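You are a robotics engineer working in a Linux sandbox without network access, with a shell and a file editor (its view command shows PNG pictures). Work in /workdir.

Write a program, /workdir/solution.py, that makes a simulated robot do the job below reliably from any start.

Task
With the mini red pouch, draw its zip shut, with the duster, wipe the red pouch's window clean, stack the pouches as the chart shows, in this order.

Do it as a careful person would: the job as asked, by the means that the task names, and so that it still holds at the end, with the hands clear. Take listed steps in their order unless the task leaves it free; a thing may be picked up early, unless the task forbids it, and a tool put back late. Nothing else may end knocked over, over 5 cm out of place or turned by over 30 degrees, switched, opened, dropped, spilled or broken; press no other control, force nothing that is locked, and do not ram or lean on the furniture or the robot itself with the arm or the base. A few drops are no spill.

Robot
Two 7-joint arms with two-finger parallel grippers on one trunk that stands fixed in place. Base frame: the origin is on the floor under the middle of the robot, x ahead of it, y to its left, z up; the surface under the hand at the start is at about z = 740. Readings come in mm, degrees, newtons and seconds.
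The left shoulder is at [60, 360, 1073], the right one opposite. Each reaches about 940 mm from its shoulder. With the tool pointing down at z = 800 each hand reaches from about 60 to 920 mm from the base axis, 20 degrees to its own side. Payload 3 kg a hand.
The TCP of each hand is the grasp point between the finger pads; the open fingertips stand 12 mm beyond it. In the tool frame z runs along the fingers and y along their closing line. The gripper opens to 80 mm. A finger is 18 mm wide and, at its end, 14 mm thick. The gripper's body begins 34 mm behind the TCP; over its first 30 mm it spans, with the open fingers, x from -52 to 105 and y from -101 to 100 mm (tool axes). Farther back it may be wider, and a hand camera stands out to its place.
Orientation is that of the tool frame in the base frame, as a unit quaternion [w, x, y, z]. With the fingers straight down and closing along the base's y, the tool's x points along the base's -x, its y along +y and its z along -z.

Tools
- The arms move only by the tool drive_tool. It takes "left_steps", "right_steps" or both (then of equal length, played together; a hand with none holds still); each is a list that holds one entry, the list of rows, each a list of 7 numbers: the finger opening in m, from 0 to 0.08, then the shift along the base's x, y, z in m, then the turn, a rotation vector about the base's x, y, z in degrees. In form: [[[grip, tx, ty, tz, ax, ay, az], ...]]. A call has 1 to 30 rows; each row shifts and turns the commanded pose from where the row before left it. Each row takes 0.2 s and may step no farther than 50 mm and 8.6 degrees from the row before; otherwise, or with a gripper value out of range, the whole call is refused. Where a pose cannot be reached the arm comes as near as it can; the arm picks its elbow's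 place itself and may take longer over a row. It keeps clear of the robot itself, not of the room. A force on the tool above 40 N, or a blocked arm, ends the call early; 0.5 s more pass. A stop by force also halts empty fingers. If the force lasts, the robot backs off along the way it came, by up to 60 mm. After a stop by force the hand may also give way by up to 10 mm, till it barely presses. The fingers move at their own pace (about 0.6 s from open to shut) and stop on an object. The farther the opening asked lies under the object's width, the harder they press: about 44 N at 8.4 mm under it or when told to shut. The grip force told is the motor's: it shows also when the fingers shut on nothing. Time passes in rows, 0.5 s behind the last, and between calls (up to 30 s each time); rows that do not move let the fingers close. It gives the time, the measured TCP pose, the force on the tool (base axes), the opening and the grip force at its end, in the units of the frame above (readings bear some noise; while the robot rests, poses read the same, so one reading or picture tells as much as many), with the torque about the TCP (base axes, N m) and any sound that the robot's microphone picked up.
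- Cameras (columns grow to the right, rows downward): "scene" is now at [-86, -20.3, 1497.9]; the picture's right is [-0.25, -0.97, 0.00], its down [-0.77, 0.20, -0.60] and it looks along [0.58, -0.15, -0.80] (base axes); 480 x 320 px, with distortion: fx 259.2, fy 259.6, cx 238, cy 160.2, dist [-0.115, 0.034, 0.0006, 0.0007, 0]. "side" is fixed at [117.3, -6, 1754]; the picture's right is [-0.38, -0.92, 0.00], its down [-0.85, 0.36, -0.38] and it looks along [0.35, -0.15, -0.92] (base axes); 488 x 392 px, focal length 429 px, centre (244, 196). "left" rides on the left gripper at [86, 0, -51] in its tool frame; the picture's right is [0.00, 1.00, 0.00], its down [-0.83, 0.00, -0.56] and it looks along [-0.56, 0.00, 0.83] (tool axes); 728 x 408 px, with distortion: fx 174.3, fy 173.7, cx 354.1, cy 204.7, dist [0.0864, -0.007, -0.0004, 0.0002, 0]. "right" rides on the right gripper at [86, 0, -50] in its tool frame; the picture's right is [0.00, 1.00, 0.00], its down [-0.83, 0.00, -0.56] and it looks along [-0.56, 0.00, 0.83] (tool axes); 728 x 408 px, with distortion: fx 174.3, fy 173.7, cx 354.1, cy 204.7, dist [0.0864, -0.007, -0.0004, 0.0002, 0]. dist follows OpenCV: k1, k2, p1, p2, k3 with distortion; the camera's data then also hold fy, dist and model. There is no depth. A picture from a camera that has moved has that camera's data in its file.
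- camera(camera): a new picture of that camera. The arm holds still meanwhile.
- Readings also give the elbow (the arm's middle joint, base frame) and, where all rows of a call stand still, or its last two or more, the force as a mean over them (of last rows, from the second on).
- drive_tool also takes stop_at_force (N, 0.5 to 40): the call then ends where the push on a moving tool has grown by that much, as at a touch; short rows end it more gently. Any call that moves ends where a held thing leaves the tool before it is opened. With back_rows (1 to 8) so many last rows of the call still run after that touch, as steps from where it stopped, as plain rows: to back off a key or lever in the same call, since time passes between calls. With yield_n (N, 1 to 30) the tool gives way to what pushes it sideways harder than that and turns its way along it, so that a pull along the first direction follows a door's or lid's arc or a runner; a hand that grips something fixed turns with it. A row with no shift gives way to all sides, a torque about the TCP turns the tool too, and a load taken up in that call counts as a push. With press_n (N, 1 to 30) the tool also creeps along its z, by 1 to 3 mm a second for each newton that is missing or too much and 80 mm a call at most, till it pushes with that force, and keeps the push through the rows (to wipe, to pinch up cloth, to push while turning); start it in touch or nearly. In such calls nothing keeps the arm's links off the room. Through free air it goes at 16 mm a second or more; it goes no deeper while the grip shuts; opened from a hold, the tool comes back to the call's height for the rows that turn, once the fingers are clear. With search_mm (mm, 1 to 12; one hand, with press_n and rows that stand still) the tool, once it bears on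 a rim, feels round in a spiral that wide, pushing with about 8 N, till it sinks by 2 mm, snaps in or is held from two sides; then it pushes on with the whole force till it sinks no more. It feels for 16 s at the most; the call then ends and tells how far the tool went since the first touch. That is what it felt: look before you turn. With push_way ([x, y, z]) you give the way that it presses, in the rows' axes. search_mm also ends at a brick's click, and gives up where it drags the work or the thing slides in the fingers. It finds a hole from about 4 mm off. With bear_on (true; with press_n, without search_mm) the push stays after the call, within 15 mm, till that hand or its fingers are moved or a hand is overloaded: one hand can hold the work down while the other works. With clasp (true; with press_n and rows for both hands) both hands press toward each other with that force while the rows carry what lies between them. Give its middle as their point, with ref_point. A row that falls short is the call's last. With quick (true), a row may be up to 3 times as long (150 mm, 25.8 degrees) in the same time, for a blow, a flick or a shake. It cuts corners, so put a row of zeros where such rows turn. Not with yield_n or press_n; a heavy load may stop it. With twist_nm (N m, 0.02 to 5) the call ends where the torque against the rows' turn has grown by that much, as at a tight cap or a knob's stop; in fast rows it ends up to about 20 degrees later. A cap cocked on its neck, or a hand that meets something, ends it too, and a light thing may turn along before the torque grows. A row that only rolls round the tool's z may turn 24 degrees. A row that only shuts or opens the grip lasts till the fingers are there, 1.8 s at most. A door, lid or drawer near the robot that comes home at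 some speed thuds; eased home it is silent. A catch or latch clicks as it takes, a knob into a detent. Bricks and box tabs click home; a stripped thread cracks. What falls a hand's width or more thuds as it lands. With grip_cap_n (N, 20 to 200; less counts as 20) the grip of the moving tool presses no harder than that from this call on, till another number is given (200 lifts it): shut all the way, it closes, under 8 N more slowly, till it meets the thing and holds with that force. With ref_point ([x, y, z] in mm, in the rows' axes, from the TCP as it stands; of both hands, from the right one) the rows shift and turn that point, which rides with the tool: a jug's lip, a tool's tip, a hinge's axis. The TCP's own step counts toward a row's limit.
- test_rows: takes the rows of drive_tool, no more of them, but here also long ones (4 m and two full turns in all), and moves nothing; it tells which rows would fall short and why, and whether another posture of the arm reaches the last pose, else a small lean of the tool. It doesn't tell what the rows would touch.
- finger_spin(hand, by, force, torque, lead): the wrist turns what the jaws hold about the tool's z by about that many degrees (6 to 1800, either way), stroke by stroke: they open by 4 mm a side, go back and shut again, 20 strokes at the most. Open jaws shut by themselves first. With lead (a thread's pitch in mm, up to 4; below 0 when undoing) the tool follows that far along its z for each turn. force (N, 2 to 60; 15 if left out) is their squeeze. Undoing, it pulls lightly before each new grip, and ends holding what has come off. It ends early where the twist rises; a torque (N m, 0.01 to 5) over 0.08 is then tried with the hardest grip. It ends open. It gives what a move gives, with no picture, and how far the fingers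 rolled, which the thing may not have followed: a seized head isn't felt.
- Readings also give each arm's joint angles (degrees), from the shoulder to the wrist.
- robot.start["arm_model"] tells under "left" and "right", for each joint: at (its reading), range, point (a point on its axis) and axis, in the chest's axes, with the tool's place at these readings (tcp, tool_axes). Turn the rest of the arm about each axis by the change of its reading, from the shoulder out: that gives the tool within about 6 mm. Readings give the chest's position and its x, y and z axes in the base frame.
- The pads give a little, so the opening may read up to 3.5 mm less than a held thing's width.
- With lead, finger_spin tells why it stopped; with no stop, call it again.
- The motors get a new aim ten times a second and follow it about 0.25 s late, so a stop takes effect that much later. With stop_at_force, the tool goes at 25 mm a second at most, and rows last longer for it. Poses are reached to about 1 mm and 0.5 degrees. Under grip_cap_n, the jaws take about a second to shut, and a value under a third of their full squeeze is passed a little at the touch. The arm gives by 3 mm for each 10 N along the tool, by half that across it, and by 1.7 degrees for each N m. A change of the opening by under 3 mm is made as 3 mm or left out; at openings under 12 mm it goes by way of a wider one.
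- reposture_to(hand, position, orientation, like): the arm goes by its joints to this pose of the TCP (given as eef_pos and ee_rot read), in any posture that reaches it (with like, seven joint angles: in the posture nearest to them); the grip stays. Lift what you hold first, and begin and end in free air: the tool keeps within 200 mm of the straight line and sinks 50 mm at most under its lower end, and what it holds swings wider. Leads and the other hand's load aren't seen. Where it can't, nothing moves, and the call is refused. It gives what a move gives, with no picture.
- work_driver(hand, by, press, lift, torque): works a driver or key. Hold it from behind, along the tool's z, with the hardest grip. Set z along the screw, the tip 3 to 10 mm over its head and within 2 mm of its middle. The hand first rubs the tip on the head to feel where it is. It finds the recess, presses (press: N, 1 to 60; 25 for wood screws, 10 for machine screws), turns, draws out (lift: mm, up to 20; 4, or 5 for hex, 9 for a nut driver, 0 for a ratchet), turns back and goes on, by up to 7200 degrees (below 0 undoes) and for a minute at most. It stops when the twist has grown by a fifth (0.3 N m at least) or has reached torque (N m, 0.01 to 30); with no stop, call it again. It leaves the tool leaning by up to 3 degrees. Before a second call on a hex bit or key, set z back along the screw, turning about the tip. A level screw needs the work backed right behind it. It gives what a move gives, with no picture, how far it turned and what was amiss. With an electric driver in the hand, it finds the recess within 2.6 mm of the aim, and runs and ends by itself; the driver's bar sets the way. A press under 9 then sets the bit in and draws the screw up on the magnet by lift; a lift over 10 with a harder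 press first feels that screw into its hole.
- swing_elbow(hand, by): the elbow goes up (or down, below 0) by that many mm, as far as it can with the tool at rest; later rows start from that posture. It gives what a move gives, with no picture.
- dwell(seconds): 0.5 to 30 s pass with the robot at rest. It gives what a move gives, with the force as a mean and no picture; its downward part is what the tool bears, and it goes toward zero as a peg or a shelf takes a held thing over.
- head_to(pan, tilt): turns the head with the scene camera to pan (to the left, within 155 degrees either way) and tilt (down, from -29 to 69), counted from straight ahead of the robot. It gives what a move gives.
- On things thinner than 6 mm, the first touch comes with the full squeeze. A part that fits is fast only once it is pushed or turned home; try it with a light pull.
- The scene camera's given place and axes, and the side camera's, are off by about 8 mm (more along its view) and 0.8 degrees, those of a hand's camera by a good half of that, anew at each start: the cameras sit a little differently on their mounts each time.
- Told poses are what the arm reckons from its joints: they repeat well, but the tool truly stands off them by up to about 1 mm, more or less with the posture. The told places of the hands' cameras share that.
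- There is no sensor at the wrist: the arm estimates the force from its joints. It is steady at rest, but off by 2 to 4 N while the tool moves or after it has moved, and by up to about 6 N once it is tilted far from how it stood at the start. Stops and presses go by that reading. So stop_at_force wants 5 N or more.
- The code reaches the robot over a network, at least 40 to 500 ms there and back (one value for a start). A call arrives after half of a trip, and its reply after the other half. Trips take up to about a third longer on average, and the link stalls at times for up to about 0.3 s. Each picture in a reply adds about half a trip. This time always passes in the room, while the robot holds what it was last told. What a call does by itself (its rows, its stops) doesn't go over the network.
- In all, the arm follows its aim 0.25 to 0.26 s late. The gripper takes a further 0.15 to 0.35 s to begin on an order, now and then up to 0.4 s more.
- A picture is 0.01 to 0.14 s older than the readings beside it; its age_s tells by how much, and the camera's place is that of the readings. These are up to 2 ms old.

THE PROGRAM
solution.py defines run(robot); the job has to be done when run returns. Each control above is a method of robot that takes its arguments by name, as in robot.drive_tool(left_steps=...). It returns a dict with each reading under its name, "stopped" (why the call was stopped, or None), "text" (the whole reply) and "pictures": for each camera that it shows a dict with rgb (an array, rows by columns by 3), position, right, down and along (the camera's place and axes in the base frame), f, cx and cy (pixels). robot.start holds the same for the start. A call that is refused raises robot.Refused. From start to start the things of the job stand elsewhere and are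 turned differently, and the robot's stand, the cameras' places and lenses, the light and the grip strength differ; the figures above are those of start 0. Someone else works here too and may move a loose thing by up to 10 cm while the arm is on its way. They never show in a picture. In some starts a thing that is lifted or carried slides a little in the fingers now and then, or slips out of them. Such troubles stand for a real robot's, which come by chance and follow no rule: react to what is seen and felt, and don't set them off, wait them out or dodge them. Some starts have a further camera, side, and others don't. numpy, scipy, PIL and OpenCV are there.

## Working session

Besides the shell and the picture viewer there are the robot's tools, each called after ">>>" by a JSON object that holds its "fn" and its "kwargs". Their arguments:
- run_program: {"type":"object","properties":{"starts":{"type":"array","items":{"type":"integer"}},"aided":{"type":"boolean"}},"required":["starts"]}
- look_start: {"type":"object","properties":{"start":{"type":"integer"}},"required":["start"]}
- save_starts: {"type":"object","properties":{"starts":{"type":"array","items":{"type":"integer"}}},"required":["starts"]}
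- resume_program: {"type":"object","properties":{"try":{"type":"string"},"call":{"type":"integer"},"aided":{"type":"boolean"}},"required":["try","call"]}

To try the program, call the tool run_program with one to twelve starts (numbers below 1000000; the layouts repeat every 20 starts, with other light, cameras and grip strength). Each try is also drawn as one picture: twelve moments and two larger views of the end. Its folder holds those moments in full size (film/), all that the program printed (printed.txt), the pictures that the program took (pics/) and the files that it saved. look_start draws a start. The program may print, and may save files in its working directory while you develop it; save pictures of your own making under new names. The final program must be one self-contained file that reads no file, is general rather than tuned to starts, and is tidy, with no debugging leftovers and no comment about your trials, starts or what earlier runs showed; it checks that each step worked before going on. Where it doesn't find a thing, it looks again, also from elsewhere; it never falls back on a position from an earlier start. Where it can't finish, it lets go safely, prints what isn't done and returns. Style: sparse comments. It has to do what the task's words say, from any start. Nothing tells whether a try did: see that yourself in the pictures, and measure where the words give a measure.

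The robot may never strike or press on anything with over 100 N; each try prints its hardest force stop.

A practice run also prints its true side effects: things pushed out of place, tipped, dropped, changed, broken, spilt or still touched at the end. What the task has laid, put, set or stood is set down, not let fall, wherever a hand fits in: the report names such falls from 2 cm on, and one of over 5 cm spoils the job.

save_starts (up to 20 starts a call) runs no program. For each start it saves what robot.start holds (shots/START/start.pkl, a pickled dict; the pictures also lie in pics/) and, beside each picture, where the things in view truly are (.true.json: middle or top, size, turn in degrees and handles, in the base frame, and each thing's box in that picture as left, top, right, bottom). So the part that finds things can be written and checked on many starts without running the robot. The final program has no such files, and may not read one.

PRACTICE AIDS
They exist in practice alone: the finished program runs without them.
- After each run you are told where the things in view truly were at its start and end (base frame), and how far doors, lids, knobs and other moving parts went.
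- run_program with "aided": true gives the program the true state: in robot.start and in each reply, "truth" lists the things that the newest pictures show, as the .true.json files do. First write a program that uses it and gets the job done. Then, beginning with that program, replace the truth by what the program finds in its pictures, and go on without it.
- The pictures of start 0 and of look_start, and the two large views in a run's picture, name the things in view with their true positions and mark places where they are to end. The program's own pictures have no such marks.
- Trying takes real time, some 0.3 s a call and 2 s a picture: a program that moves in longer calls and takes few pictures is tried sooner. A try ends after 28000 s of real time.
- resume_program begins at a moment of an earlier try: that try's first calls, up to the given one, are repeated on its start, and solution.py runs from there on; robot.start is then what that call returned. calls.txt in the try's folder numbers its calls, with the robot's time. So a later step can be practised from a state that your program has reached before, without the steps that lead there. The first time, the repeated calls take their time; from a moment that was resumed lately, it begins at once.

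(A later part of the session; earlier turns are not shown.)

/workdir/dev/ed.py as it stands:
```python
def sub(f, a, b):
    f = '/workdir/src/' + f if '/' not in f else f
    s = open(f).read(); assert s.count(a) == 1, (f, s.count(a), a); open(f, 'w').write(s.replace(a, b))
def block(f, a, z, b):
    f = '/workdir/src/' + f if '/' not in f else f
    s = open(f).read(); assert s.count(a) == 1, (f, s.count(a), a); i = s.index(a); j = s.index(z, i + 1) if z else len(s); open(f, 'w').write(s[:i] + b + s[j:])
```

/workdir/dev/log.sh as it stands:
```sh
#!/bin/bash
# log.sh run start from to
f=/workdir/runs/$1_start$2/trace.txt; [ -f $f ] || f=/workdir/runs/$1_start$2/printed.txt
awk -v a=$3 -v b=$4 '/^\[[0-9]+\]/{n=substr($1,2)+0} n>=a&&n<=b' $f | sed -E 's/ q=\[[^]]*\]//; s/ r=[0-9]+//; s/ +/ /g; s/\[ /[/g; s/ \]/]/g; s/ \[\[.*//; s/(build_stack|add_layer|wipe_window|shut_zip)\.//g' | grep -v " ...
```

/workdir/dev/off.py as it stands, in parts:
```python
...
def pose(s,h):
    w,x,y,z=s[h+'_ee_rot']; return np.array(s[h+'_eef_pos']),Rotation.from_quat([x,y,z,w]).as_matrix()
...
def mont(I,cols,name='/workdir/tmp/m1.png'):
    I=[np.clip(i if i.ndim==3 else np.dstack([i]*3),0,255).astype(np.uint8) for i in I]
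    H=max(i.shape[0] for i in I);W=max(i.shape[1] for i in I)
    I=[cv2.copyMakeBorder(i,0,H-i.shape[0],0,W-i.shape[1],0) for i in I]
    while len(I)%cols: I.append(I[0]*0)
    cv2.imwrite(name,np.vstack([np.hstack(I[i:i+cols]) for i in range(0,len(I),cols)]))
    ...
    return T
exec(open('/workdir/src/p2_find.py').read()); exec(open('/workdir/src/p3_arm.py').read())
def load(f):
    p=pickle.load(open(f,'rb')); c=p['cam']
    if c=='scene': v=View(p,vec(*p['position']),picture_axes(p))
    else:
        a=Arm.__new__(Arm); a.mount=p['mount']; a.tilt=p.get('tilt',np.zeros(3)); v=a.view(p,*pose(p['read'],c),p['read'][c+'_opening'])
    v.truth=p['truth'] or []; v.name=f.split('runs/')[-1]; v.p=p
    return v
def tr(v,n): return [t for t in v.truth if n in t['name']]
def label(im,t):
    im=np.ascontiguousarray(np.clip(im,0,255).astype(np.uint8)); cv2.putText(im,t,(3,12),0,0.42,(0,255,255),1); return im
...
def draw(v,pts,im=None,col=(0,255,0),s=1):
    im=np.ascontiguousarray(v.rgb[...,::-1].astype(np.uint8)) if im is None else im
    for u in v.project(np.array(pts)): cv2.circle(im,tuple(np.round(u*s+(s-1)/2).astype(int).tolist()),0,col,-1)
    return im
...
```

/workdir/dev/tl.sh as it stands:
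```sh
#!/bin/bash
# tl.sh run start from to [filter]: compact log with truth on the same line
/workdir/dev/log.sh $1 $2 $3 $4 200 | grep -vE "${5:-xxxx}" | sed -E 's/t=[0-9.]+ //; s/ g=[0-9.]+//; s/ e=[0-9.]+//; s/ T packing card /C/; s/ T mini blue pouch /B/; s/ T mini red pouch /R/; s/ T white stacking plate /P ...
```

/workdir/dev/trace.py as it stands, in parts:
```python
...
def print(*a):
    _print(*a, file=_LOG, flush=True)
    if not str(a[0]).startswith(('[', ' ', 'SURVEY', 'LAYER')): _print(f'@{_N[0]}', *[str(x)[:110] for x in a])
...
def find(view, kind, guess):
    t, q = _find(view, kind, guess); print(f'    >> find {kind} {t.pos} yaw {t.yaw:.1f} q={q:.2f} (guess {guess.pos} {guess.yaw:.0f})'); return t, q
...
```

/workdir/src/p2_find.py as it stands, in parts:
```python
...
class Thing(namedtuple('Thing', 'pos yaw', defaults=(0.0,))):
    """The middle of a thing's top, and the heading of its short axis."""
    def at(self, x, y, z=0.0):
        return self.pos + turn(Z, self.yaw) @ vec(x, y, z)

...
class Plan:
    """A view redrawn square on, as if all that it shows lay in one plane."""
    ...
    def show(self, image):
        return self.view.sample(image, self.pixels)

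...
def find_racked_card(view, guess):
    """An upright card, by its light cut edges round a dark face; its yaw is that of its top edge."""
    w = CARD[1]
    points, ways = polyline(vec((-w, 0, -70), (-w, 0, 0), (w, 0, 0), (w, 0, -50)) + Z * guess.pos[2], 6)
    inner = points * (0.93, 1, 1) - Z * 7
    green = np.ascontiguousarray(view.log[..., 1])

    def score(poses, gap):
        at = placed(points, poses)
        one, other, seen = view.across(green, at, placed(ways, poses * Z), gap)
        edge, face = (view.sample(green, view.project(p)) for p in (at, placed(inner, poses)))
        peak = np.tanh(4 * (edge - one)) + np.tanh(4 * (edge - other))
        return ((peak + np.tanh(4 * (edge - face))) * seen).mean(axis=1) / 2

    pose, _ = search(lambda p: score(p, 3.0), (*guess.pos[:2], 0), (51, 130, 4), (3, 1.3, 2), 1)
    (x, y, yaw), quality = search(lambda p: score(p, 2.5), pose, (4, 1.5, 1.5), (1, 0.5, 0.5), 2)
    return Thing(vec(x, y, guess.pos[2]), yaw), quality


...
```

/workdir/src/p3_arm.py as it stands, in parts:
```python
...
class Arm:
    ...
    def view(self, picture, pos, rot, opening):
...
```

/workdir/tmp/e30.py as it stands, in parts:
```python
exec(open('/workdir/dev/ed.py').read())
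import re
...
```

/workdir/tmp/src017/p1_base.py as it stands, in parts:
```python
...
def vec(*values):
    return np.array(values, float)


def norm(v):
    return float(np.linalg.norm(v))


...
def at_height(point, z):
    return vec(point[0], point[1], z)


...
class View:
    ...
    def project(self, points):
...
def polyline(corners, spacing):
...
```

```bash
cd /workdir; for d in runs/022_start*; do echo ${d#runs/022_} $(grep -E "^LAYER|^END|^add_layer" $d/trace.txt | sed -E 's/LAYER //; s/card/c/; s/blue/b/; s/\.[0-9]?//g' | tr '\n' ';' | sed -E 's/ +/ /g; s/\[ /[/g; s/ \]/]/g' | cut -c1-420); done; dev/tl.sh 022 26 45 95 "take_card|choose|take_pouch" | cut -c1-220 | head -40
```

```text
start20 c [-29 1] 1;again [1 0] 0;b [1 -1] 0;c [-24 0] -3;again [1 2] 0;b [-0 -3] -4;c [-18 -9] -2;again [1 -7] 0;b [-1 -5] -3;c [-17 -8] -0;again [0 -4] 0;red [-0 -1] 1;
start21 c [3 -1] -0;b [1 -0] -0;c [-25 0] -0;again [0 1] -0;b [0 1] 0;c [-25 10] 1;again [-0 7] 0;b [-3 -1] -0;c [-24 2] 1;again [0 2] -0;red [-4 -2] -0;
start22 c [-15 0] 0;again [-1 0] 0;b [0 -2] -3;c [-32 -0] -1;again [-0 0] 0;b [-0 -1] -0;c [-30 -3] -1;again [-0 -3] -0;b [-1 -2] 0;c [-23 -3] -0;again [1 -3] 0;red [-1 0] 0;
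start23 c [0 2] 0;b [2 -1] -1;c [-21 1] -1;again [0 2] -0;b [-2 -3] -2;c [-15 -0] -0;again [0 0] 0;b [-0 -3] -2;c [-17 -0] -1;again [0 0] 0;red [-2 -2] -0;
start24 c [-2 0] -0;b [0 -0] -1;c [-26 -1] -1;again [-0 -0] 0;b [0 -0] 0;c [-27 3] -1;again [-0 2] -0;b [-4 -1] -2;c [-25 3] -1;again [-1 2] -0;red [-3 -3] -0;
start25 c [-28 -1] 0;again [0 0] -0;b [1 -0] -0;c [-20 -0] 1;again [-0 -0] 0;b [-3 -3] -4;c [-22 -2] -1;again [-0 0] 1;b [-3 -0] -1;c [-20 0] -2;again [-1 2] 0;red [-1 1] -0;
start26 c [-28 0] -0;again [-3 2] 1;b [2 -1] 0;c [-34 -2] -4;again [-0 0] 0;b [-2 -3] -5;c [-23 -4] -1;again [0 -1] -0;b [-1 -1] -0;c [-23 -4] -0;again [-0 -4] 0;red [1 -0] 0;
start27 c [-22 -0] 0;again [-5 0] -0;b [1 -0] -0;c [-30 -0] 0;again [-0 -0] 0;b [0 0] -0;c [-24 -2] 1;again [0 0] 0;b [-2 -0] 0;c [-22 -0] 0;again [-0 1] 0;red [-0 -0] 0;
start28 c [7 0] 0;b [1 -1] -1;c [-12 1] -0;again [1 1] 0;b [-2 -1] -2;c [-18 -14] -1;again [0 -10] 1;again [4 0] -1;b [-1 0] -1;add_layer: no c is between the fingers;c [-16 1] -1;again [0 2] 0;red [-1 -0] 0;
start29 c [3 -0] -1;b [1 0] -1;c [-23 0] -2;again [1 2] -1;b [-1 0] -1;c [-21 -6] -0;again [0 -5] -0;b [-1 2] -0;c [-22 0] -1;again [0 -2] -0;red [-1 -2] -1;
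start31 c [-0 1] 0;b [1 0] 0;c [-23 1] -0;again [-0 0] 0;b [-2 1] -1;c [-23 4] -2;again [-0 3] -0;b [-1 -1] -1;c [-23 3] -1;again [-0 4] 0;red [0 1] 0;
start32 c [-15 -0] 0;again [-1 -0] 0;b [0 -1] -2;c [-26 0] -1;again [0 2] 0;b [-3 -0] -0;c [-25 1] 0;again [-0 0] -0;b [-3 0] 0;c [-27 3] 0;again [-1 2] 0;red [-1 -1] -1;

[45] locate.swing r [717.4 -142.1 916.2] a=[0 0 0] o=69.8
[46] locate r [717.4 -142.3 916.1] a=[0 0 0] o=80 | >> find card [666.4 -139.9 758.8] yaw -10.5 q=1.01 (guess [669.1 -142.5 758.8] -11) |LAYER again [-3.1 2.1] 1
[48] update.locate.swing r [632.6 -19.7 903.4] a=[45 0 0] o=80
[49] update.locate.swing r [642. 103.8 890.5] a=[90 0 0] o=80 | >> find blue [645. 68.5 773.3] yaw 0.2 q=0.82 (guess [642.2 70.8 773.3] 0) |B[645,66,759] 772 |B[641,67,760] 774 |B[634,66,865] 919
[54] move_pouch.lay_pouch r [634.1 -134.9 917.5] a=[79 0 0] o=3.1 |B[647,-139,865] 919
[56] move_pouch.lay_pouch r [622.1 -132.6 785.6] a=[79 0 0] o=3.1 |C[666,-140,758] 80 0  |B[660,-142,773] 790
[57] move_pouch.lay_pouch r [622. -132.6 785.4] a=[79 0 0] o=28.1 |B[669,-144,772] 789
[58] move_pouch.lay_pouch r [622.2 -132.3 844.4] a=[79 0 0] o=80 |B[669,-144,775] 789
[59] locate.rise r [621.9 -132.8 903.9] a=[79 0 0] o=80
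[60] locate.swing r [716.7 -140.9 900.1] a=[0 0 0] o=80 | >> find blue [670. -143.4 783.3] yaw -10.2 q=0.70 (guess [667.7 -141.2 783.3] -11) |LAYER blue [2.6 -1.8] 0.8 | >> find rack [625.1 -402.6 858.8] yaw 0 q=0.92 (gu
[68] lay_card.swing r [620. -257.5 980.] a=[40 0 0] o=1.6 |C[620,-258,949] 40 90 
[69] lay_card.swing r [672.5 -114.5 980.4] a=[80 0 0] o=1.6 |C[673,-115,949] 80 90  | >> find blue [669.2 -142.3 783.3] yaw -12.7 q=0.81 (guess [670. -143.4 783.3] -10)
[71] lay_card r [664.2 -142.9 860.8] a=[80 0 30] o=1.6 |C[679,-146,834] 80 60  |B[671,-146,773] 787
[72] lay_card r [664.6 -142.3 860.6] a=[80 0 30] o=79.6 |C[664,-142,820] 79 36 
[73] lay_card r [631.7 -136.5 786.3] a=[80 0 10] o=79.6 |C[639,-138,783] 77 4  |B[666,-146,771] 783
[74] locate.rise r [629.7 -136.3 904.] a=[80 0 10] o=79.6 |C[634,-139,784] 75 0  |B[664,-148,771] 782
[75] locate.swing r [718.6 -142.8 942.3] a=[0 0 0] o=79.6 | >> find card [632.9 -138.3 785.3] yaw -14.3 q=0.66 (guess [669.5 -143. 785.3] -11)
[77] locate.swing r [680.7 -138. 942.4] a=[0 0 0] o=79.6 | >> find card [634.8 -138.7 785.3] yaw -15.1 q=0.80 (guess [632.9 -138.3 785.3] -14) |LAYER card [-34.9 -2.4] -4.2
[79] square_up.swing r [559.5 -122.2 903.7] a=[-11 0 0] o=79.6
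[80] square_up r [559.9 -122. 823.2] a=[-11 0 0] o=49.5
[81] square_up r [600.9 -130.2 822.5] a=[-11 0 0] o=49.5 |C[670,-142,784] 80 0  |B[669,-149,771] 782
[82] locate.rise r [600.9 -129.9 903.6] a=[-11 0 0] o=49.5
[83] locate.swing r [718.9 -142.5 942.2] a=[0 0 0] o=49.5
[84] locate r [718.5 -142.2 942.5] a=[0 0 0] o=79.6 | >> find card [669.5 -142.2 785.3] yaw -10.6 q=1.05 (guess [669.5 -143. 785.3] -11) |LAYER again [-0.1 0.7] 0.2
[86] update.locate.swing r [610.3 38.1 916.3] a=[45 0 0] o=79.6
[87] update.locate.swing r [578.5 219.7 890.2] a=[90 0 0] o=79.6 | >> find blue [644.2 254.9 773.3] yaw -0.5 q=0.86 (guess [640.8 258.2 773.3] 0)
[91] update.locate.swing l [643.1 218.2 890.6] a=[-90 0 0] o=80 | >> find blue [644.2 255.2 773.3] yaw -0.5 q=0.81 (guess [644.2 254.9 773.3] -0) |B[645,253,759] 772 |B[639,253,760] 773 |B[634,252,865] 918
```

```bash
cd /workdir && dev/tl.sh 022 26 92 125 "take_card" | grep -E "\|[BC]" | cut -c1-200 | head -20; echo; dev/tl.sh 022 24 60 140 "take_card" | grep -E "\|[BC]\[7[2-6].,-[12]" | cut -c1-200 | head -30
```

```text
[93] choose_pouch.move_pouch.take_pouch l [599.7 256.8 769.6] a=[-90 0 0] o=34.3 |B[645,253,759] 772
[94] choose_pouch.move_pouch.take_pouch l [599.7 256.6 769.4] a=[-90 0 0] o=3.1 |B[639,253,760] 773
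[95] choose_pouch.move_pouch.take_pouch l [619.6 255.6 917.2] a=[-90 0 0] o=3.1 |B[634,252,865] 918
[96] choose_pouch.move_pouch.lay_pouch l [610. 68.9 917.7] a=[-90 0 0] o=3.1 |B[625,65,866] 919
[98] choose_pouch.move_pouch.lay_pouch l [598. 68.3 775.] a=[-90 0 0] o=3.1 |B[637,64,762] 777
[99] choose_pouch.move_pouch.lay_pouch l [598.2 68.2 775.] a=[-90 0 0] o=28.1 |B[646,64,760] 772
[107] move_pouch.take_pouch r [602.1 66.7 769.3] a=[90 0 0] o=3.1 |B[642,64,760] 773
[108] move_pouch.take_pouch r [620.9 66.6 917.8] a=[90 0 0] o=3.1 |B[636,65,866] 919
[109] move_pouch.lay_pouch r [635.4 -135.7 925.5] a=[79 0 0] o=3.1 |B[649,-140,874] 927
[111] move_pouch.lay_pouch r [623.1 -133. 812.] a=[79 0 0] o=3.1 |C[668,-141,758] 81 0  |C[682,-147,782] 86 2  |B[660,-142,799] 813 |B[681,-154,771] 783
[112] move_pouch.lay_pouch r [623.8 -133. 811.3] a=[79 0 0] o=28.1 |B[669,-145,797] 811
[113] move_pouch.lay_pouch r [623.5 -133.2 870.6] a=[79 0 0] o=79.6 |C[682,-147,783] 86 4  |B[666,-147,798] 813
[115] locate.swing r [718.6 -141.8 926.1] a=[0 0 0] o=79.6 | >> find blue [666.3 -145.5 809.8] yaw -16.3 q=0.79 (guess [669.3 -142.4 809.8] -11) |LAYER blue [-2.3 -3.6] -5.2 | >> find rack [624.1 -331
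[125] lay_card.swing r [671.5 -117.4 981.] a=[74 0 0] o=1.6 |C[671,-117,949] 74 90 

[61] lay_card r [749.4 -197.2 866.5] a=[88 0 22] o=1.6 |C[761,-196,836] 88 68 
[62] lay_card r [749.5 -197.2 866.6] a=[88 0 22] o=79.6 |C[743,-195,823] 88 46 
[69] square_up r [670.1 -195.6 822.8] a=[-1 0 0] o=49.7 |C[739,-196,784] 89 0 
[94] move_pouch.lay_pouch r [705.8 -196.4 925.6] a=[89 0 0] o=2.9 |B[720,-198,874] 926
[96] move_pouch.lay_pouch r [693.7 -196. 812.4] a=[89 0 0] o=2.9 |C[739,-195,782] 89 1  |B[732,-198,799] 814
[97] move_pouch.lay_pouch r [693.5 -195.9 812.2] a=[89 0 0] o=27.8 |B[740,-199,798] 814
[98] move_pouch.lay_pouch r [693.5 -196.9 871.1] a=[89 0 0] o=79.6 |C[739,-195,784] 89 2  |B[739,-199,801] 814
[108] lay_card.swing r [740.3 -167.6 980.8] a=[90 0 0] o=1.6 |C[740,-166,948] 89 90  | >> find blue [740.1 -199.1 810.4] yaw -2.6 q=0.81 (guess [740.5 -197.3 810.4] -0)
[110] lay_card r [750.4 -197. 893.5] a=[90 0 22] o=1.6 |C[739,-195,785] 89 4  |C[762,-196,863] 90 68 
[111] lay_card r [750.3 -197.2 893.5] a=[90 0 22] o=79.6 |C[743,-193,852] 90 45 
[112] lay_card r [705.6 -197.5 813.] a=[90 0 10] o=79.8 |C[739,-195,782] 89 2  |C[717,-193,809] 89 4  |B[738,-199,796] 808
[113] locate.rise r [704. -197.2 903.2] a=[90 0 10] o=79.6 |C[713,-193,812] 89 4  |B[737,-199,800] 815
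[118] square_up r [669.9 -197. 849.9] a=[0 0 0] o=49.7 |C[738,-195,784] 90 1  |C[738,-193,813] 90 3 
[130] move_pouch.lay_pouch r [694. -195.3 839.] a=[90 0 0] o=2.9 |C[750,-199,783] 95 1  |C[741,-196,758] 91 0  |C[756,-197,808] 96 2  |B[731,-197,824] 840 |B[755,-203,797] 811 |B[752,-202,770] 783
[131] move_pouch.lay_pouch r [693.8 -195.3 838.9] a=[90 0 0] o=27.8 |B[737,-197,822] 836
[132] move_pouch.lay_pouch r [694.1 -195.4 897.6] a=[90 0 0] o=80 |C[754,-197,811] 96 3  |B[736,-198,825] 838 |B[753,-203,799] 813
```

```bash
cd /workdir && for s in 20 21 28 29 26; do echo S$s $(grep -m1 "T packing card" runs/022_start$s/trace.txt); grep -B1 "find rack" runs/022_start$s/trace.txt | grep -v "^--" | sed -E 's/ pic right.*//; s/ +>> find rack//' | paste - - ; done
```

```text
S20 T packing card [525, -394, 804] 0.0 89
[22]	 [ 526.  -429.2  859.1] yaw 0.2 q=0.86 (guess [ 525.5 -462.7  859.1] -90)
[24]	 [ 526.  -464.6  859.1] yaw -0.2 q=1.04 (guess [ 526.  -414.2  859.1] 0)
[63]	 [ 525.5 -429.4  859.1] yaw 0.2 q=0.82 (guess [ 525.5 -462.7  859.1] -90)
[98]	 [ 534.5 -502.   859.1] yaw -0.5 q=0.77 (guess [ 525.5 -462.7  859.1] -90)
[131]	 [ 540.  -394.3  859.1] yaw 0.2 q=0.73 (guess [ 525.5 -462.7  859.1] -90)
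[133]	 [ 525.5 -393.4  859.1] yaw 0.0 q=0.80 (guess [ 540.  -379.3  859.1] 0)
S21 T packing card [575, -344, 804] 0.0 89
[22]	 [ 575.1 -417.4  859.1] yaw 0.0 q=1.06 (guess [ 595.6 -404.9  859.1] -90)
[56]	 [ 575.1 -380.7  859.1] yaw 0.0 q=0.96 (guess [ 595.6 -404.9  859.1] -90)
[94]	 [ 575.1 -452.5  859.1] yaw -0.2 q=0.89 (guess [ 595.6 -404.9  859.1] -90)
[130]	 [ 572.6 -345.6  859.1] yaw -0.8 q=0.61 (guess [ 595.6 -404.9  859.1] -90)
[132]	 [ 575.1 -344.6  859.1] yaw 0.0 q=0.86 (guess [ 572.6 -330.6  859.1] 0)
S28 T packing card [525, -344, 804] 0.0 89
[22]	 [ 525.4 -416.4  858.7] yaw 0.5 q=1.02 (guess [ 504.4 -417.8  858.7] -90)
[53]	 [ 525.9 -452.9  858.7] yaw 0.2 q=0.88 (guess [ 504.4 -417.8  858.7] -90)
[88]	 [ 524.4 -381.6  858.7] yaw 0.5 q=0.80 (guess [ 504.4 -417.8  858.7] -90)
[90]	 [ 533.9 -382.   858.7] yaw 0.0 q=0.86 (guess [ 524.4 -366.6  858.7] 0)
[130]	 [ 461.9 -422.4  858.7] yaw 0.0 q=0.59 (guess [ 504.4 -417.8  858.7] -90)
[140]	 [ 542.4 -347.   858.7] yaw -0.5 q=0.66 (guess [ 504.4 -417.8  858.7] -90)
[142]	 [ 527.9 -345.5  858.7] yaw 0.0 q=0.89 (guess [ 542.4 -332.   858.7] 0)
S29 T packing card [725, -293, 804] 0.0 89
[22]	 [ 724.9 -366.5  858.7] yaw -0.8 q=0.97 (guess [ 722.9 -356.1  858.7] -90)
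[52]	 [ 723.9 -330.9  858.7] yaw -0.5 q=0.86 (guess [ 722.9 -356.1  858.7] -90)
[101]	 [ 729.4 -402.7  858.7] yaw -1.2 q=0.72 (guess [ 722.9 -356.1  858.7] -90)
[134]	 [ 748.9 -295.3  858.7] yaw 0.0 q=0.57 (guess [ 722.9 -356.1  858.7] -90)
[136]	 [ 724.4 -294.   858.7] yaw -1.0 q=0.81 (guess [ 748.9 -280.3  858.7] 0)
S26 T packing card [625, -294, 804] 0.0 89
[22]	 [ 624.6 -366.4  858.8] yaw 0.0 q=1.02 (guess [ 652.6 -376.8  858.8] 79)
[63]	 [ 625.1 -402.6  858.8] yaw 0.0 q=0.92 (guess [ 652.6 -376.8  858.8] 79)
[118]	 [ 624.1 -331.3  858.8] yaw 0.0 q=0.79 (guess [ 652.6 -376.8  858.8] 79)
[120]	 [ 624.6 -330.6  858.8] yaw 0.5 q=0.93 (guess [ 624.1 -316.3  858.8] 0)
[153]	 [ 623.1 -296.   858.8] yaw 0.5 q=0.64 (guess [ 652.6 -376.8  858.8] 79)
[155]	 [ 624.6 -294.8  858.8] yaw 0.2 q=0.86 (guess [ 623.1 -281.   858.8] 0)
```

```bash
cd /workdir && cat > tmp/r5.py <<'E'
exec(open('/workdir/dev/off.py').read())
I=[]
for s,n,g in ((20,98,(525,-462)),(28,90,(524,-366)),(28,130,(504,-418)),(21,94,(595,-405)),(29,101,(723,-356)),(20,131,(525,-462))):
    v=load(glob.glob(f'runs/022_start{s}/{n:03d}_*')[0]); c,q=find(v,'rack',Thing(vec(*g,859)))
    im=cv2.resize(np.clip(v.rgb[...,::-1]*1.2,0,255).astype(np.uint8),None,fx=2,fy=2,interpolation=cv2.INTER_CUBIC)
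    p,_=polyline(vec((-80,0,-70),(-80,0,0),(80,0,0),(80,0,-50)),9)
    draw(v,[c.at(*a) for a in p],im,s=2); I.append(label(im[20:470,500:1030],f'{s} {n} {c.pos} {q:.2f}'))
mont(I,3)
E
python tmp/r5.py
```

```text
(no output)
```

View /workdir/tmp/m1.png

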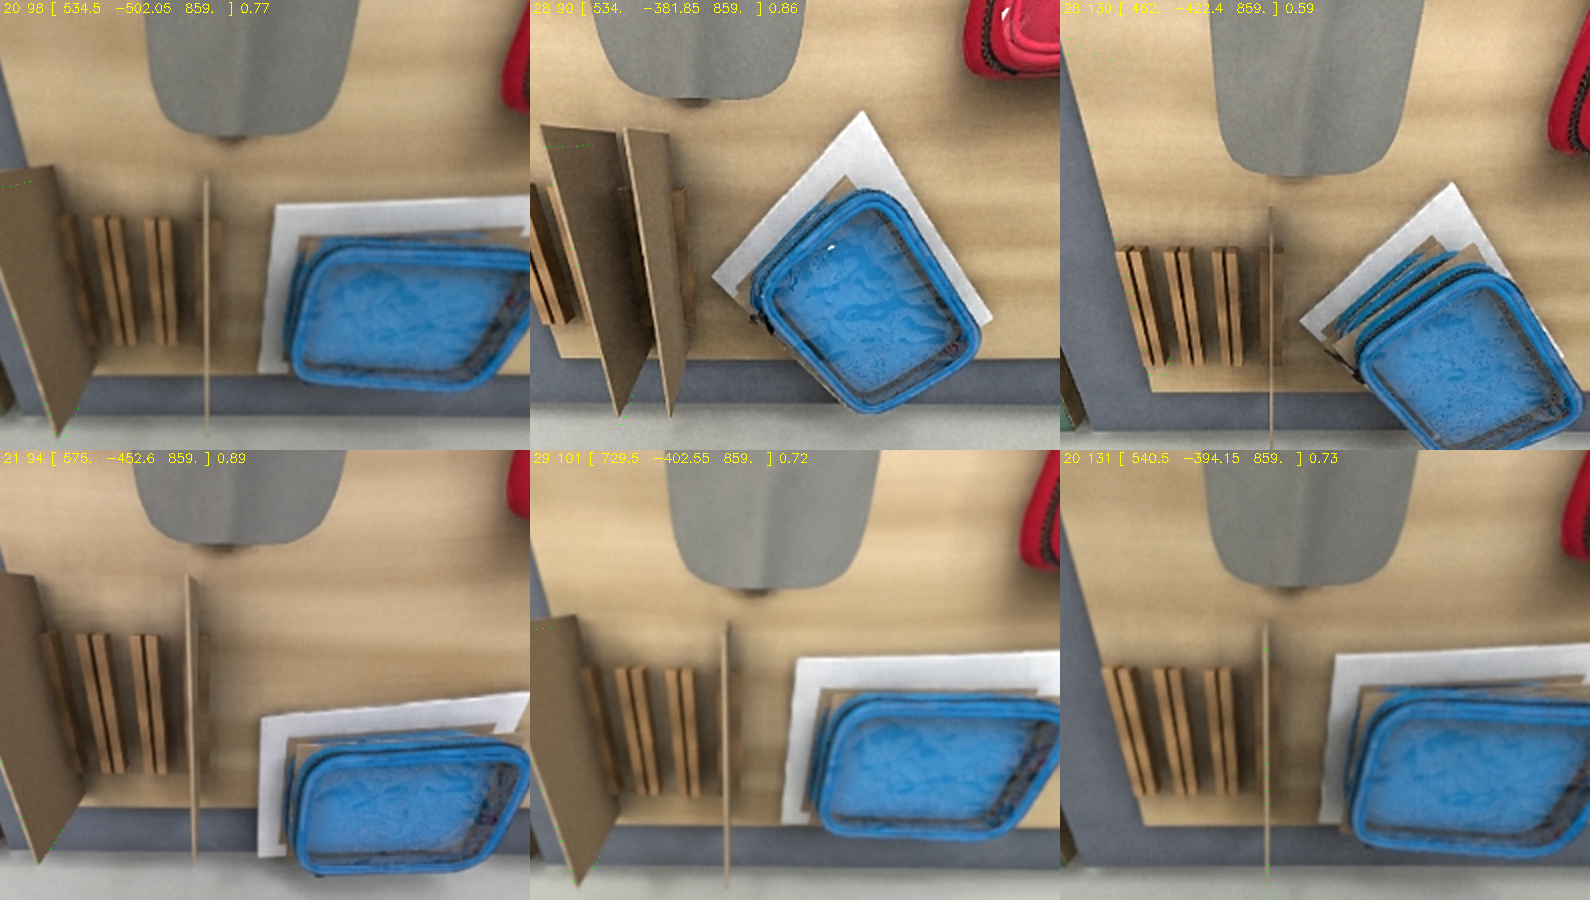

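```bash
cd /workdir && cat > tmp/r6.py <<'E'
exec(open('/workdir/dev/off.py').read())
o=[]
for f in sorted(glob.glob('runs/022_start*/*take_card*.pkl')+glob.glob('runs/019_start*/*take_card*.pkl')):
    v=load(f); T=[t for t in tr(v,'packing card') if t.get('tilt',0)>80]
    if not T: continue
    c,q=find(v,'rack',Thing(at_height(v.eye+(75,-70,0),859)))
    t=min(T,key=lambda t:abs(t['centre'][1]-c.pos[1])); e=(c.pos-t['centre'])[:2]
    o.append((v.eye[1]-t['centre'][1],*e,q))
o=np.array(o)
for a,b in ((-30,20),(20,45),(45,70),(70,95),(95,120),(120,200)):
    m=o[(o[:,0]>=a)&(o[:,0]<b)]
    if len(m): print(a,b,len(m),'ex',np.sort(abs(m[:,1]))[-3:],'ey',m[:,2].min().round(1),m[:,2].max().round(1),'q',m[:,3].min().round(2),m[:,3].mean().round(2))
E
python tmp/r6.py; python - <<'E'
exec(open('/workdir/dev/ed.py').read())
sub('p2_find.py',"pose, (4, 1.5, 1.5), (1, 0.5, 0.5), 2)","pose, (18, 1.5, 1.5), (1, 0.5, 0.5), 2)")
sub('p2_find.py',"return ((peak + np.tanh(4 * (edge - face))) * seen).mean(axis=1) / 2","return np.average((peak + np.tanh(4 * (edge - face))) * seen, 1, 1 + abs(ways[:, 2])) / 2")
E
python tmp/r6.py
```

```text
-30 20 25 ex [26.51 64.74 65.48] ey -78.2 2.1 q 0.53 0.66
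20 45 16 ex [1.31 1.67 1.91] ey -0.9 2.7 q 0.72 0.87
45 70 5 ex [0.35 0.42 1.15] ey 0.2 1.6 q 0.93 0.99
70 95 50 ex [1.39 1.64 9.36] ey -1.4 2.2 q 0.78 0.92
95 120 23 ex [2.15 5.02 9.2 ] ey -1.2 2.6 q 0.77 0.88
120 200 4 ex [0.19 1.06 1.16] ey 0.0 2.1 q 0.88 0.92
-30 20 36 ex [26.51 65.48 74.6 ] ey -77.2 2.2 q 0.48 0.68
20 45 15 ex [1.3  1.41 4.24] ey -1.7 3.0 q 0.66 0.78
45 70 6 ex [0.35 0.42 1.15] ey 0.4 1.9 q 0.84 0.89
70 95 44 ex [1.38 1.39 1.42] ey -1.1 2.5 q 0.68 0.83
95 120 18 ex [1.64 1.64 2.15] ey -0.9 2.3 q 0.69 0.79
120 200 4 ex [1.05 1.06 1.16] ey 0.3 2.4 q 0.75 0.85
```

```bash
cd /workdir && cat > tmp/c8.py <<'E'
exec(open('/workdir/dev/off.py').read())
I=[]
for f in sorted(glob.glob('runs/016_start12/*lay_card*'))+sorted(glob.glob('runs/022_start*/*lay_card*'))[1::5]:
    v=load(f); pos,rot=pose(v.p['read'],'right')
    im=cv2.resize(np.clip(v.rgb[...,::-1]*1.1,0,255).astype(np.uint8),None,fx=2,fy=2,interpolation=cv2.INTER_CUBIC)
    for z in (-23,-13,-3):
      for x in (-80,80):
        u=(v.project(pos+rot@vec(x,0,z))*2).astype(int); cv2.line(im,(u[0]+22,u[1]),(u[0]+34,u[1]),(0,255,0))
    c=int(v.project(pos)[0]*2); I.append(im[140:,c-75:c+75])
mont(I,11)
E
python tmp/c8.py
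```

```text
(no output)
```

View /workdir/tmp/m1.png

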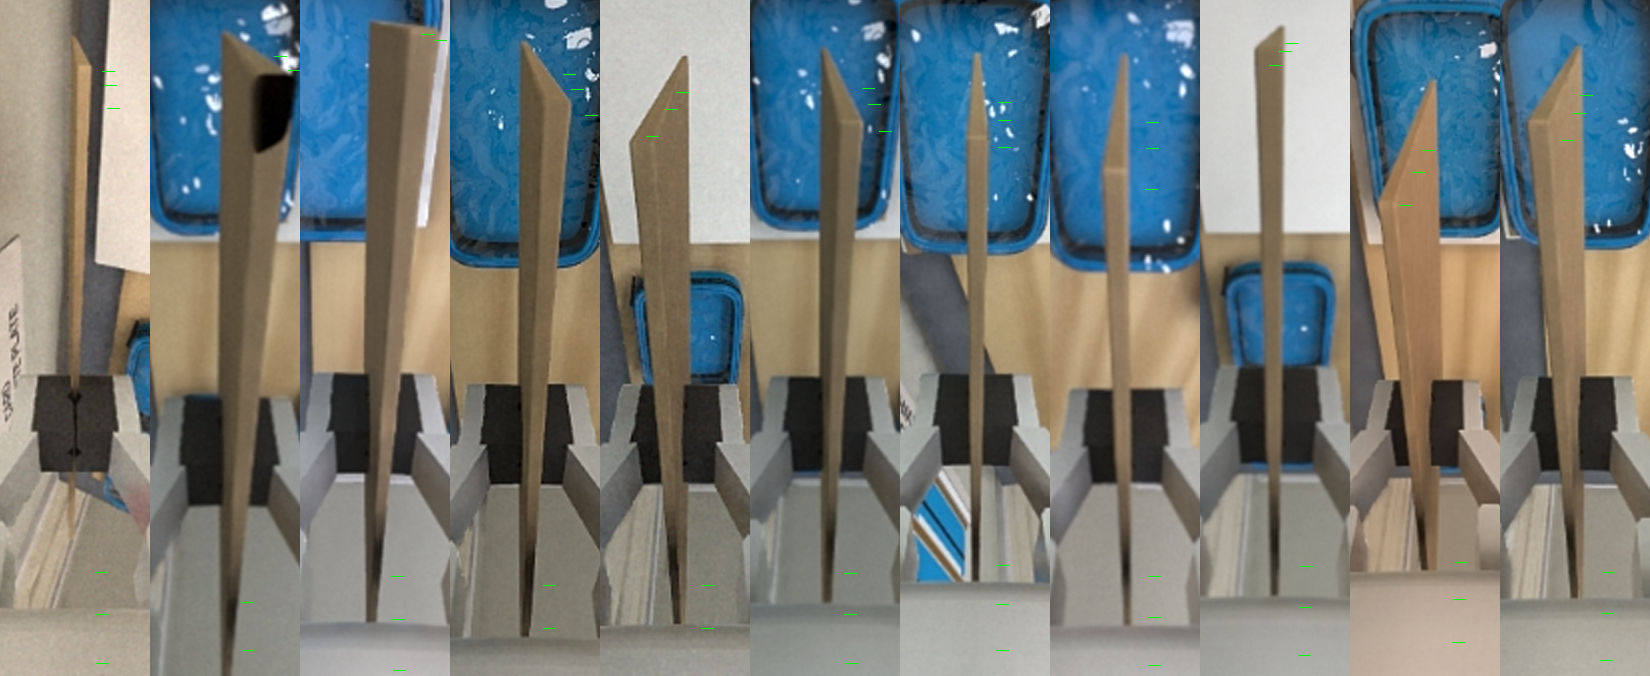

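```bash
cd /workdir && cat > tmp/c9.py <<'E'
exec(open('/workdir/dev/off.py').read())
import sys
o=[];S=set()
for f in sorted(glob.glob('runs/0*_start*/*lay_card*.pkl')):
    p=pickle.load(open(f,'rb'))
    if p['cam']!='right' or not p['truth'] or not 0.5<p['read']['right_opening']<3: continue
    pos,rot=pose(p['read'],'right')
    c=min([t for t in p['truth'] if 'packing card' in t['name']],key=lambda t:norm(t['centre']-pos),default=None)
    if c is None: continue
    d=(c['centre']-pos)@rot; o.append(d[2]); S.add(f.split('/')[1].split('start')[1])
    if abs(d[2]-32)>2.5: print(f[5:22],d,p['read']['right_opening'])
print(len(o),len(S))
E
python tmp/c9.py; grep -l "left the tool" runs/*/printed.txt
```

```text
016_start12/028_b [-0.14 -0.3  60.45] 0.8
016_start20/028_b [ 0.67  0.96 40.97] 1.7
016_start21/029_b [-0.29 -0.15 42.33] 1.5
016_start23/028_b [-0.64 -0.21 41.76] 1.6
016_start24/028_b [-2.22  0.62 42.3 ] 1.6
016_start28/029_b [ 1.42  0.47 41.41] 1.6
016_start28/064_b [-2.26  1.03 40.32] 1.6
019_start1/262_bu [-0.06  0.11 52.74] 1.5
126 27
runs/016_start12/printed.txt
runs/016_start20/printed.txt
runs/016_start21/printed.txt
runs/016_start23/printed.txt
runs/016_start24/printed.txt
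runs/016_start28/printed.txt
runs/017_start12/printed.txt
```

```bash
cd /workdir && dev/tl.sh 019 1 254 264 | cut -c1-170; grep -h -B2 "left the tool" runs/016_start2[0138]/printed.txt | grep -E "^\[" | sed -E 's/ q=\[[^]]*\]//' | cut -c1-130 | grep -B0 "" | head -8
```

```text
 | >> find rack [577.6 -346.1 859.1] yaw 0.5 q=0.66 (guess [599.6 -411.9 859.1] -90)
[255] take_card.locate.swing r [589.9 -258.2 990.9] a=[0 0 0] o=79.9 | >> find rack [575.1 -345.4 859.1] yaw 0.5 q=0.85 (guess [577.6 -331.1 859.1] 0)
[257] take_card r [574.7 -345.3 889.] a=[0 0 0] o=16
[258] take_card r [575.1 -345.1 835.9] a=[0 0 0] o=16
[259] take_card r [575. -345. 836.1] a=[0 0 0] o=1.5
[260] take_card r [575.4 -345.1 980.7] a=[0 0 0] o=1.5 |C[575,-345,928] 1 90 
[261] lay_card.swing r [645.3 -189.5 981.9] a=[94 0 22] o=1.5 |C[665,-188,933] 94 68  | >> find blue [646.3 -192.3 836.6] yaw 3.3 q=0.68 (guess [644.4 -191.2 836.6] 3)
[263] lay_card r [645.2 -190.1 919.8] a=[94 0 22] o=1.5 |C[665,-189,871] 94 68  |C[671,-192,780] 104 3  |C[654,-189,758] 96 1  |C[649,-188,807] 92 10  |B[652,-190,819] 84
[264] lay_card r [644.9 -190.3 919.] a=[94 0 22] o=14.6 |C[664,-190,877] 95 60  |C[671,-192,781] 104 2  |C[647,-189,809] 91 6  |B[649,-191,822] 837
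[46] t=89.5 r=234 build_stack.add_layer.lay_pouch r [ 500.5 -242.8  838.3] a=[90  0  0] e=0.3 F=[ 0.1 -0.7 -0.3] o=14.9 g=3.1
[47] t=90.5 r=240 build_stack.add_layer.locate r [ 500.1 -242.9  904.5] a=[90  0  0] e=0.6 F=[-0.3 -0.5 -0.8] o=13.9 g=0.0 STOP st
[63] t=126.5 r=373 build_stack.add_layer.locate r [ 501.1 -242.8  903.1] a=[90  0  0] e=1.3 F=[ 0.9 -0.3 -0.4] o=14.9 g=1.8
[64] t=128.4 r=380 add_layer.locate.swing r [ 539.2 -242.1  908.3] a=[0 0 0] e=109.5 F=[ 0.7  0.2 -0.5] o=13.9 g=0.1 STOP stopped 
[48] t=86.3 r=233 build_stack.add_layer.lay_pouch r [ 608.  -192.3  837.4] a=[94  0  0] e=0.6 F=[ 0.2  0.4 -1.2] o=14.7 g=2.9
[49] t=87.3 r=238 build_stack.add_layer.locate r [ 607.7 -192.   903.8] a=[94  0  0] e=0.4 F=[-0.9  0.3  0.1] o=14.1 g=0.0 STOP st
[46] t=81.3 r=219 build_stack.add_layer.lay_pouch r [ 593.  -279.9  838.7] a=[16  0  0] e=0.7 F=[ 1.2  0.9 -5.4] o=15.3 g=3.1
[47] t=82.2 r=223 build_stack.add_layer.locate r [ 592.6 -279.8  903.7] a=[16  0  0] e=0.6 F=[ 0.7 -1.  -3.3] o=14.0 g=0.0 STOP st
```

```bash
cd /workdir && cat > tmp/c10.py <<'E'
exec(open('/workdir/dev/off.py').read())
def edge_width(view,pos,rot):
    plan=Plan(view,pos-rot[:,2]*3,(5,10),0.1,rot.T)
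    profile=plan.show(view.rgb).mean(axis=(0,2))
    return plan.cell*(profile>max((profile.min()+profile.max())/2,1.7*profile.min())).sum(),profile
I=[]
for d in sorted(glob.glob('runs/022_start*'))+['runs/019_start1','runs/016_start12']:
    o=[]
    for f in sorted(glob.glob(d+'/*lay_card*.pkl')):
        v=load(f); pos,rot=pose(v.p['read'],'right')
        if not 0.5<v.p['read']['right_opening']<3: continue
        w,p=edge_width(v,pos,rot); o.append(round(w,1)); I.append(np.tile(p*1.5,(8,1)))
    print(d[5:],v.p['mount'],np.array(o)); I.append(I[0]*0+255)
mont(I,1)
E
python tmp/c10.py
```

```text
022_start20 [ 82.2   -3.48 -41.05] [7.  6.3 6.7 6.5]
022_start21 [ 80.72  -4.4  -47.42] [5.4 5.5 5.5 5.6]
022_start22 [ 84.2   -3.05 -46.72] [6.2 6.3 6.4 6.5]
022_start23 [ 91.6   -0.05 -51.83] [4.6 4.6 4.9 4.8]
022_start24 [ 86.2   4.9 -48.2] [7.  7.1 7.1 7.2]
022_start25 [ 85.85  -3.3  -50.45] [5.6 5.5 5.7 5.7]
022_start26 [ 87.82  -0.48 -53.08] [5.1 5.3 5.1 5.2]
022_start27 [ 89.28   0.32 -49.17] [5.4 5.5 5.4 5.3]
022_start28 [ 92.02  -5.   -53.33] [5.5 5.1 4.8 5.9]
022_start29 [ 81.6    2.22 -49.9 ] [5.6 5.4 5.7 5.5]
022_start31 [ 94.67   7.8  -56.7 ] [7.9 8.  8.  7.8]
022_start32 [ 86.72   3.88 -50.95] [6.9 6.9 7.  6.8]
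019_start1 [ 87.47  -2.7  -58.25] [4.5 5.  5.1 2.2]
016_start12 [ 84.1   -1.2  -49.55] [2.8]
```

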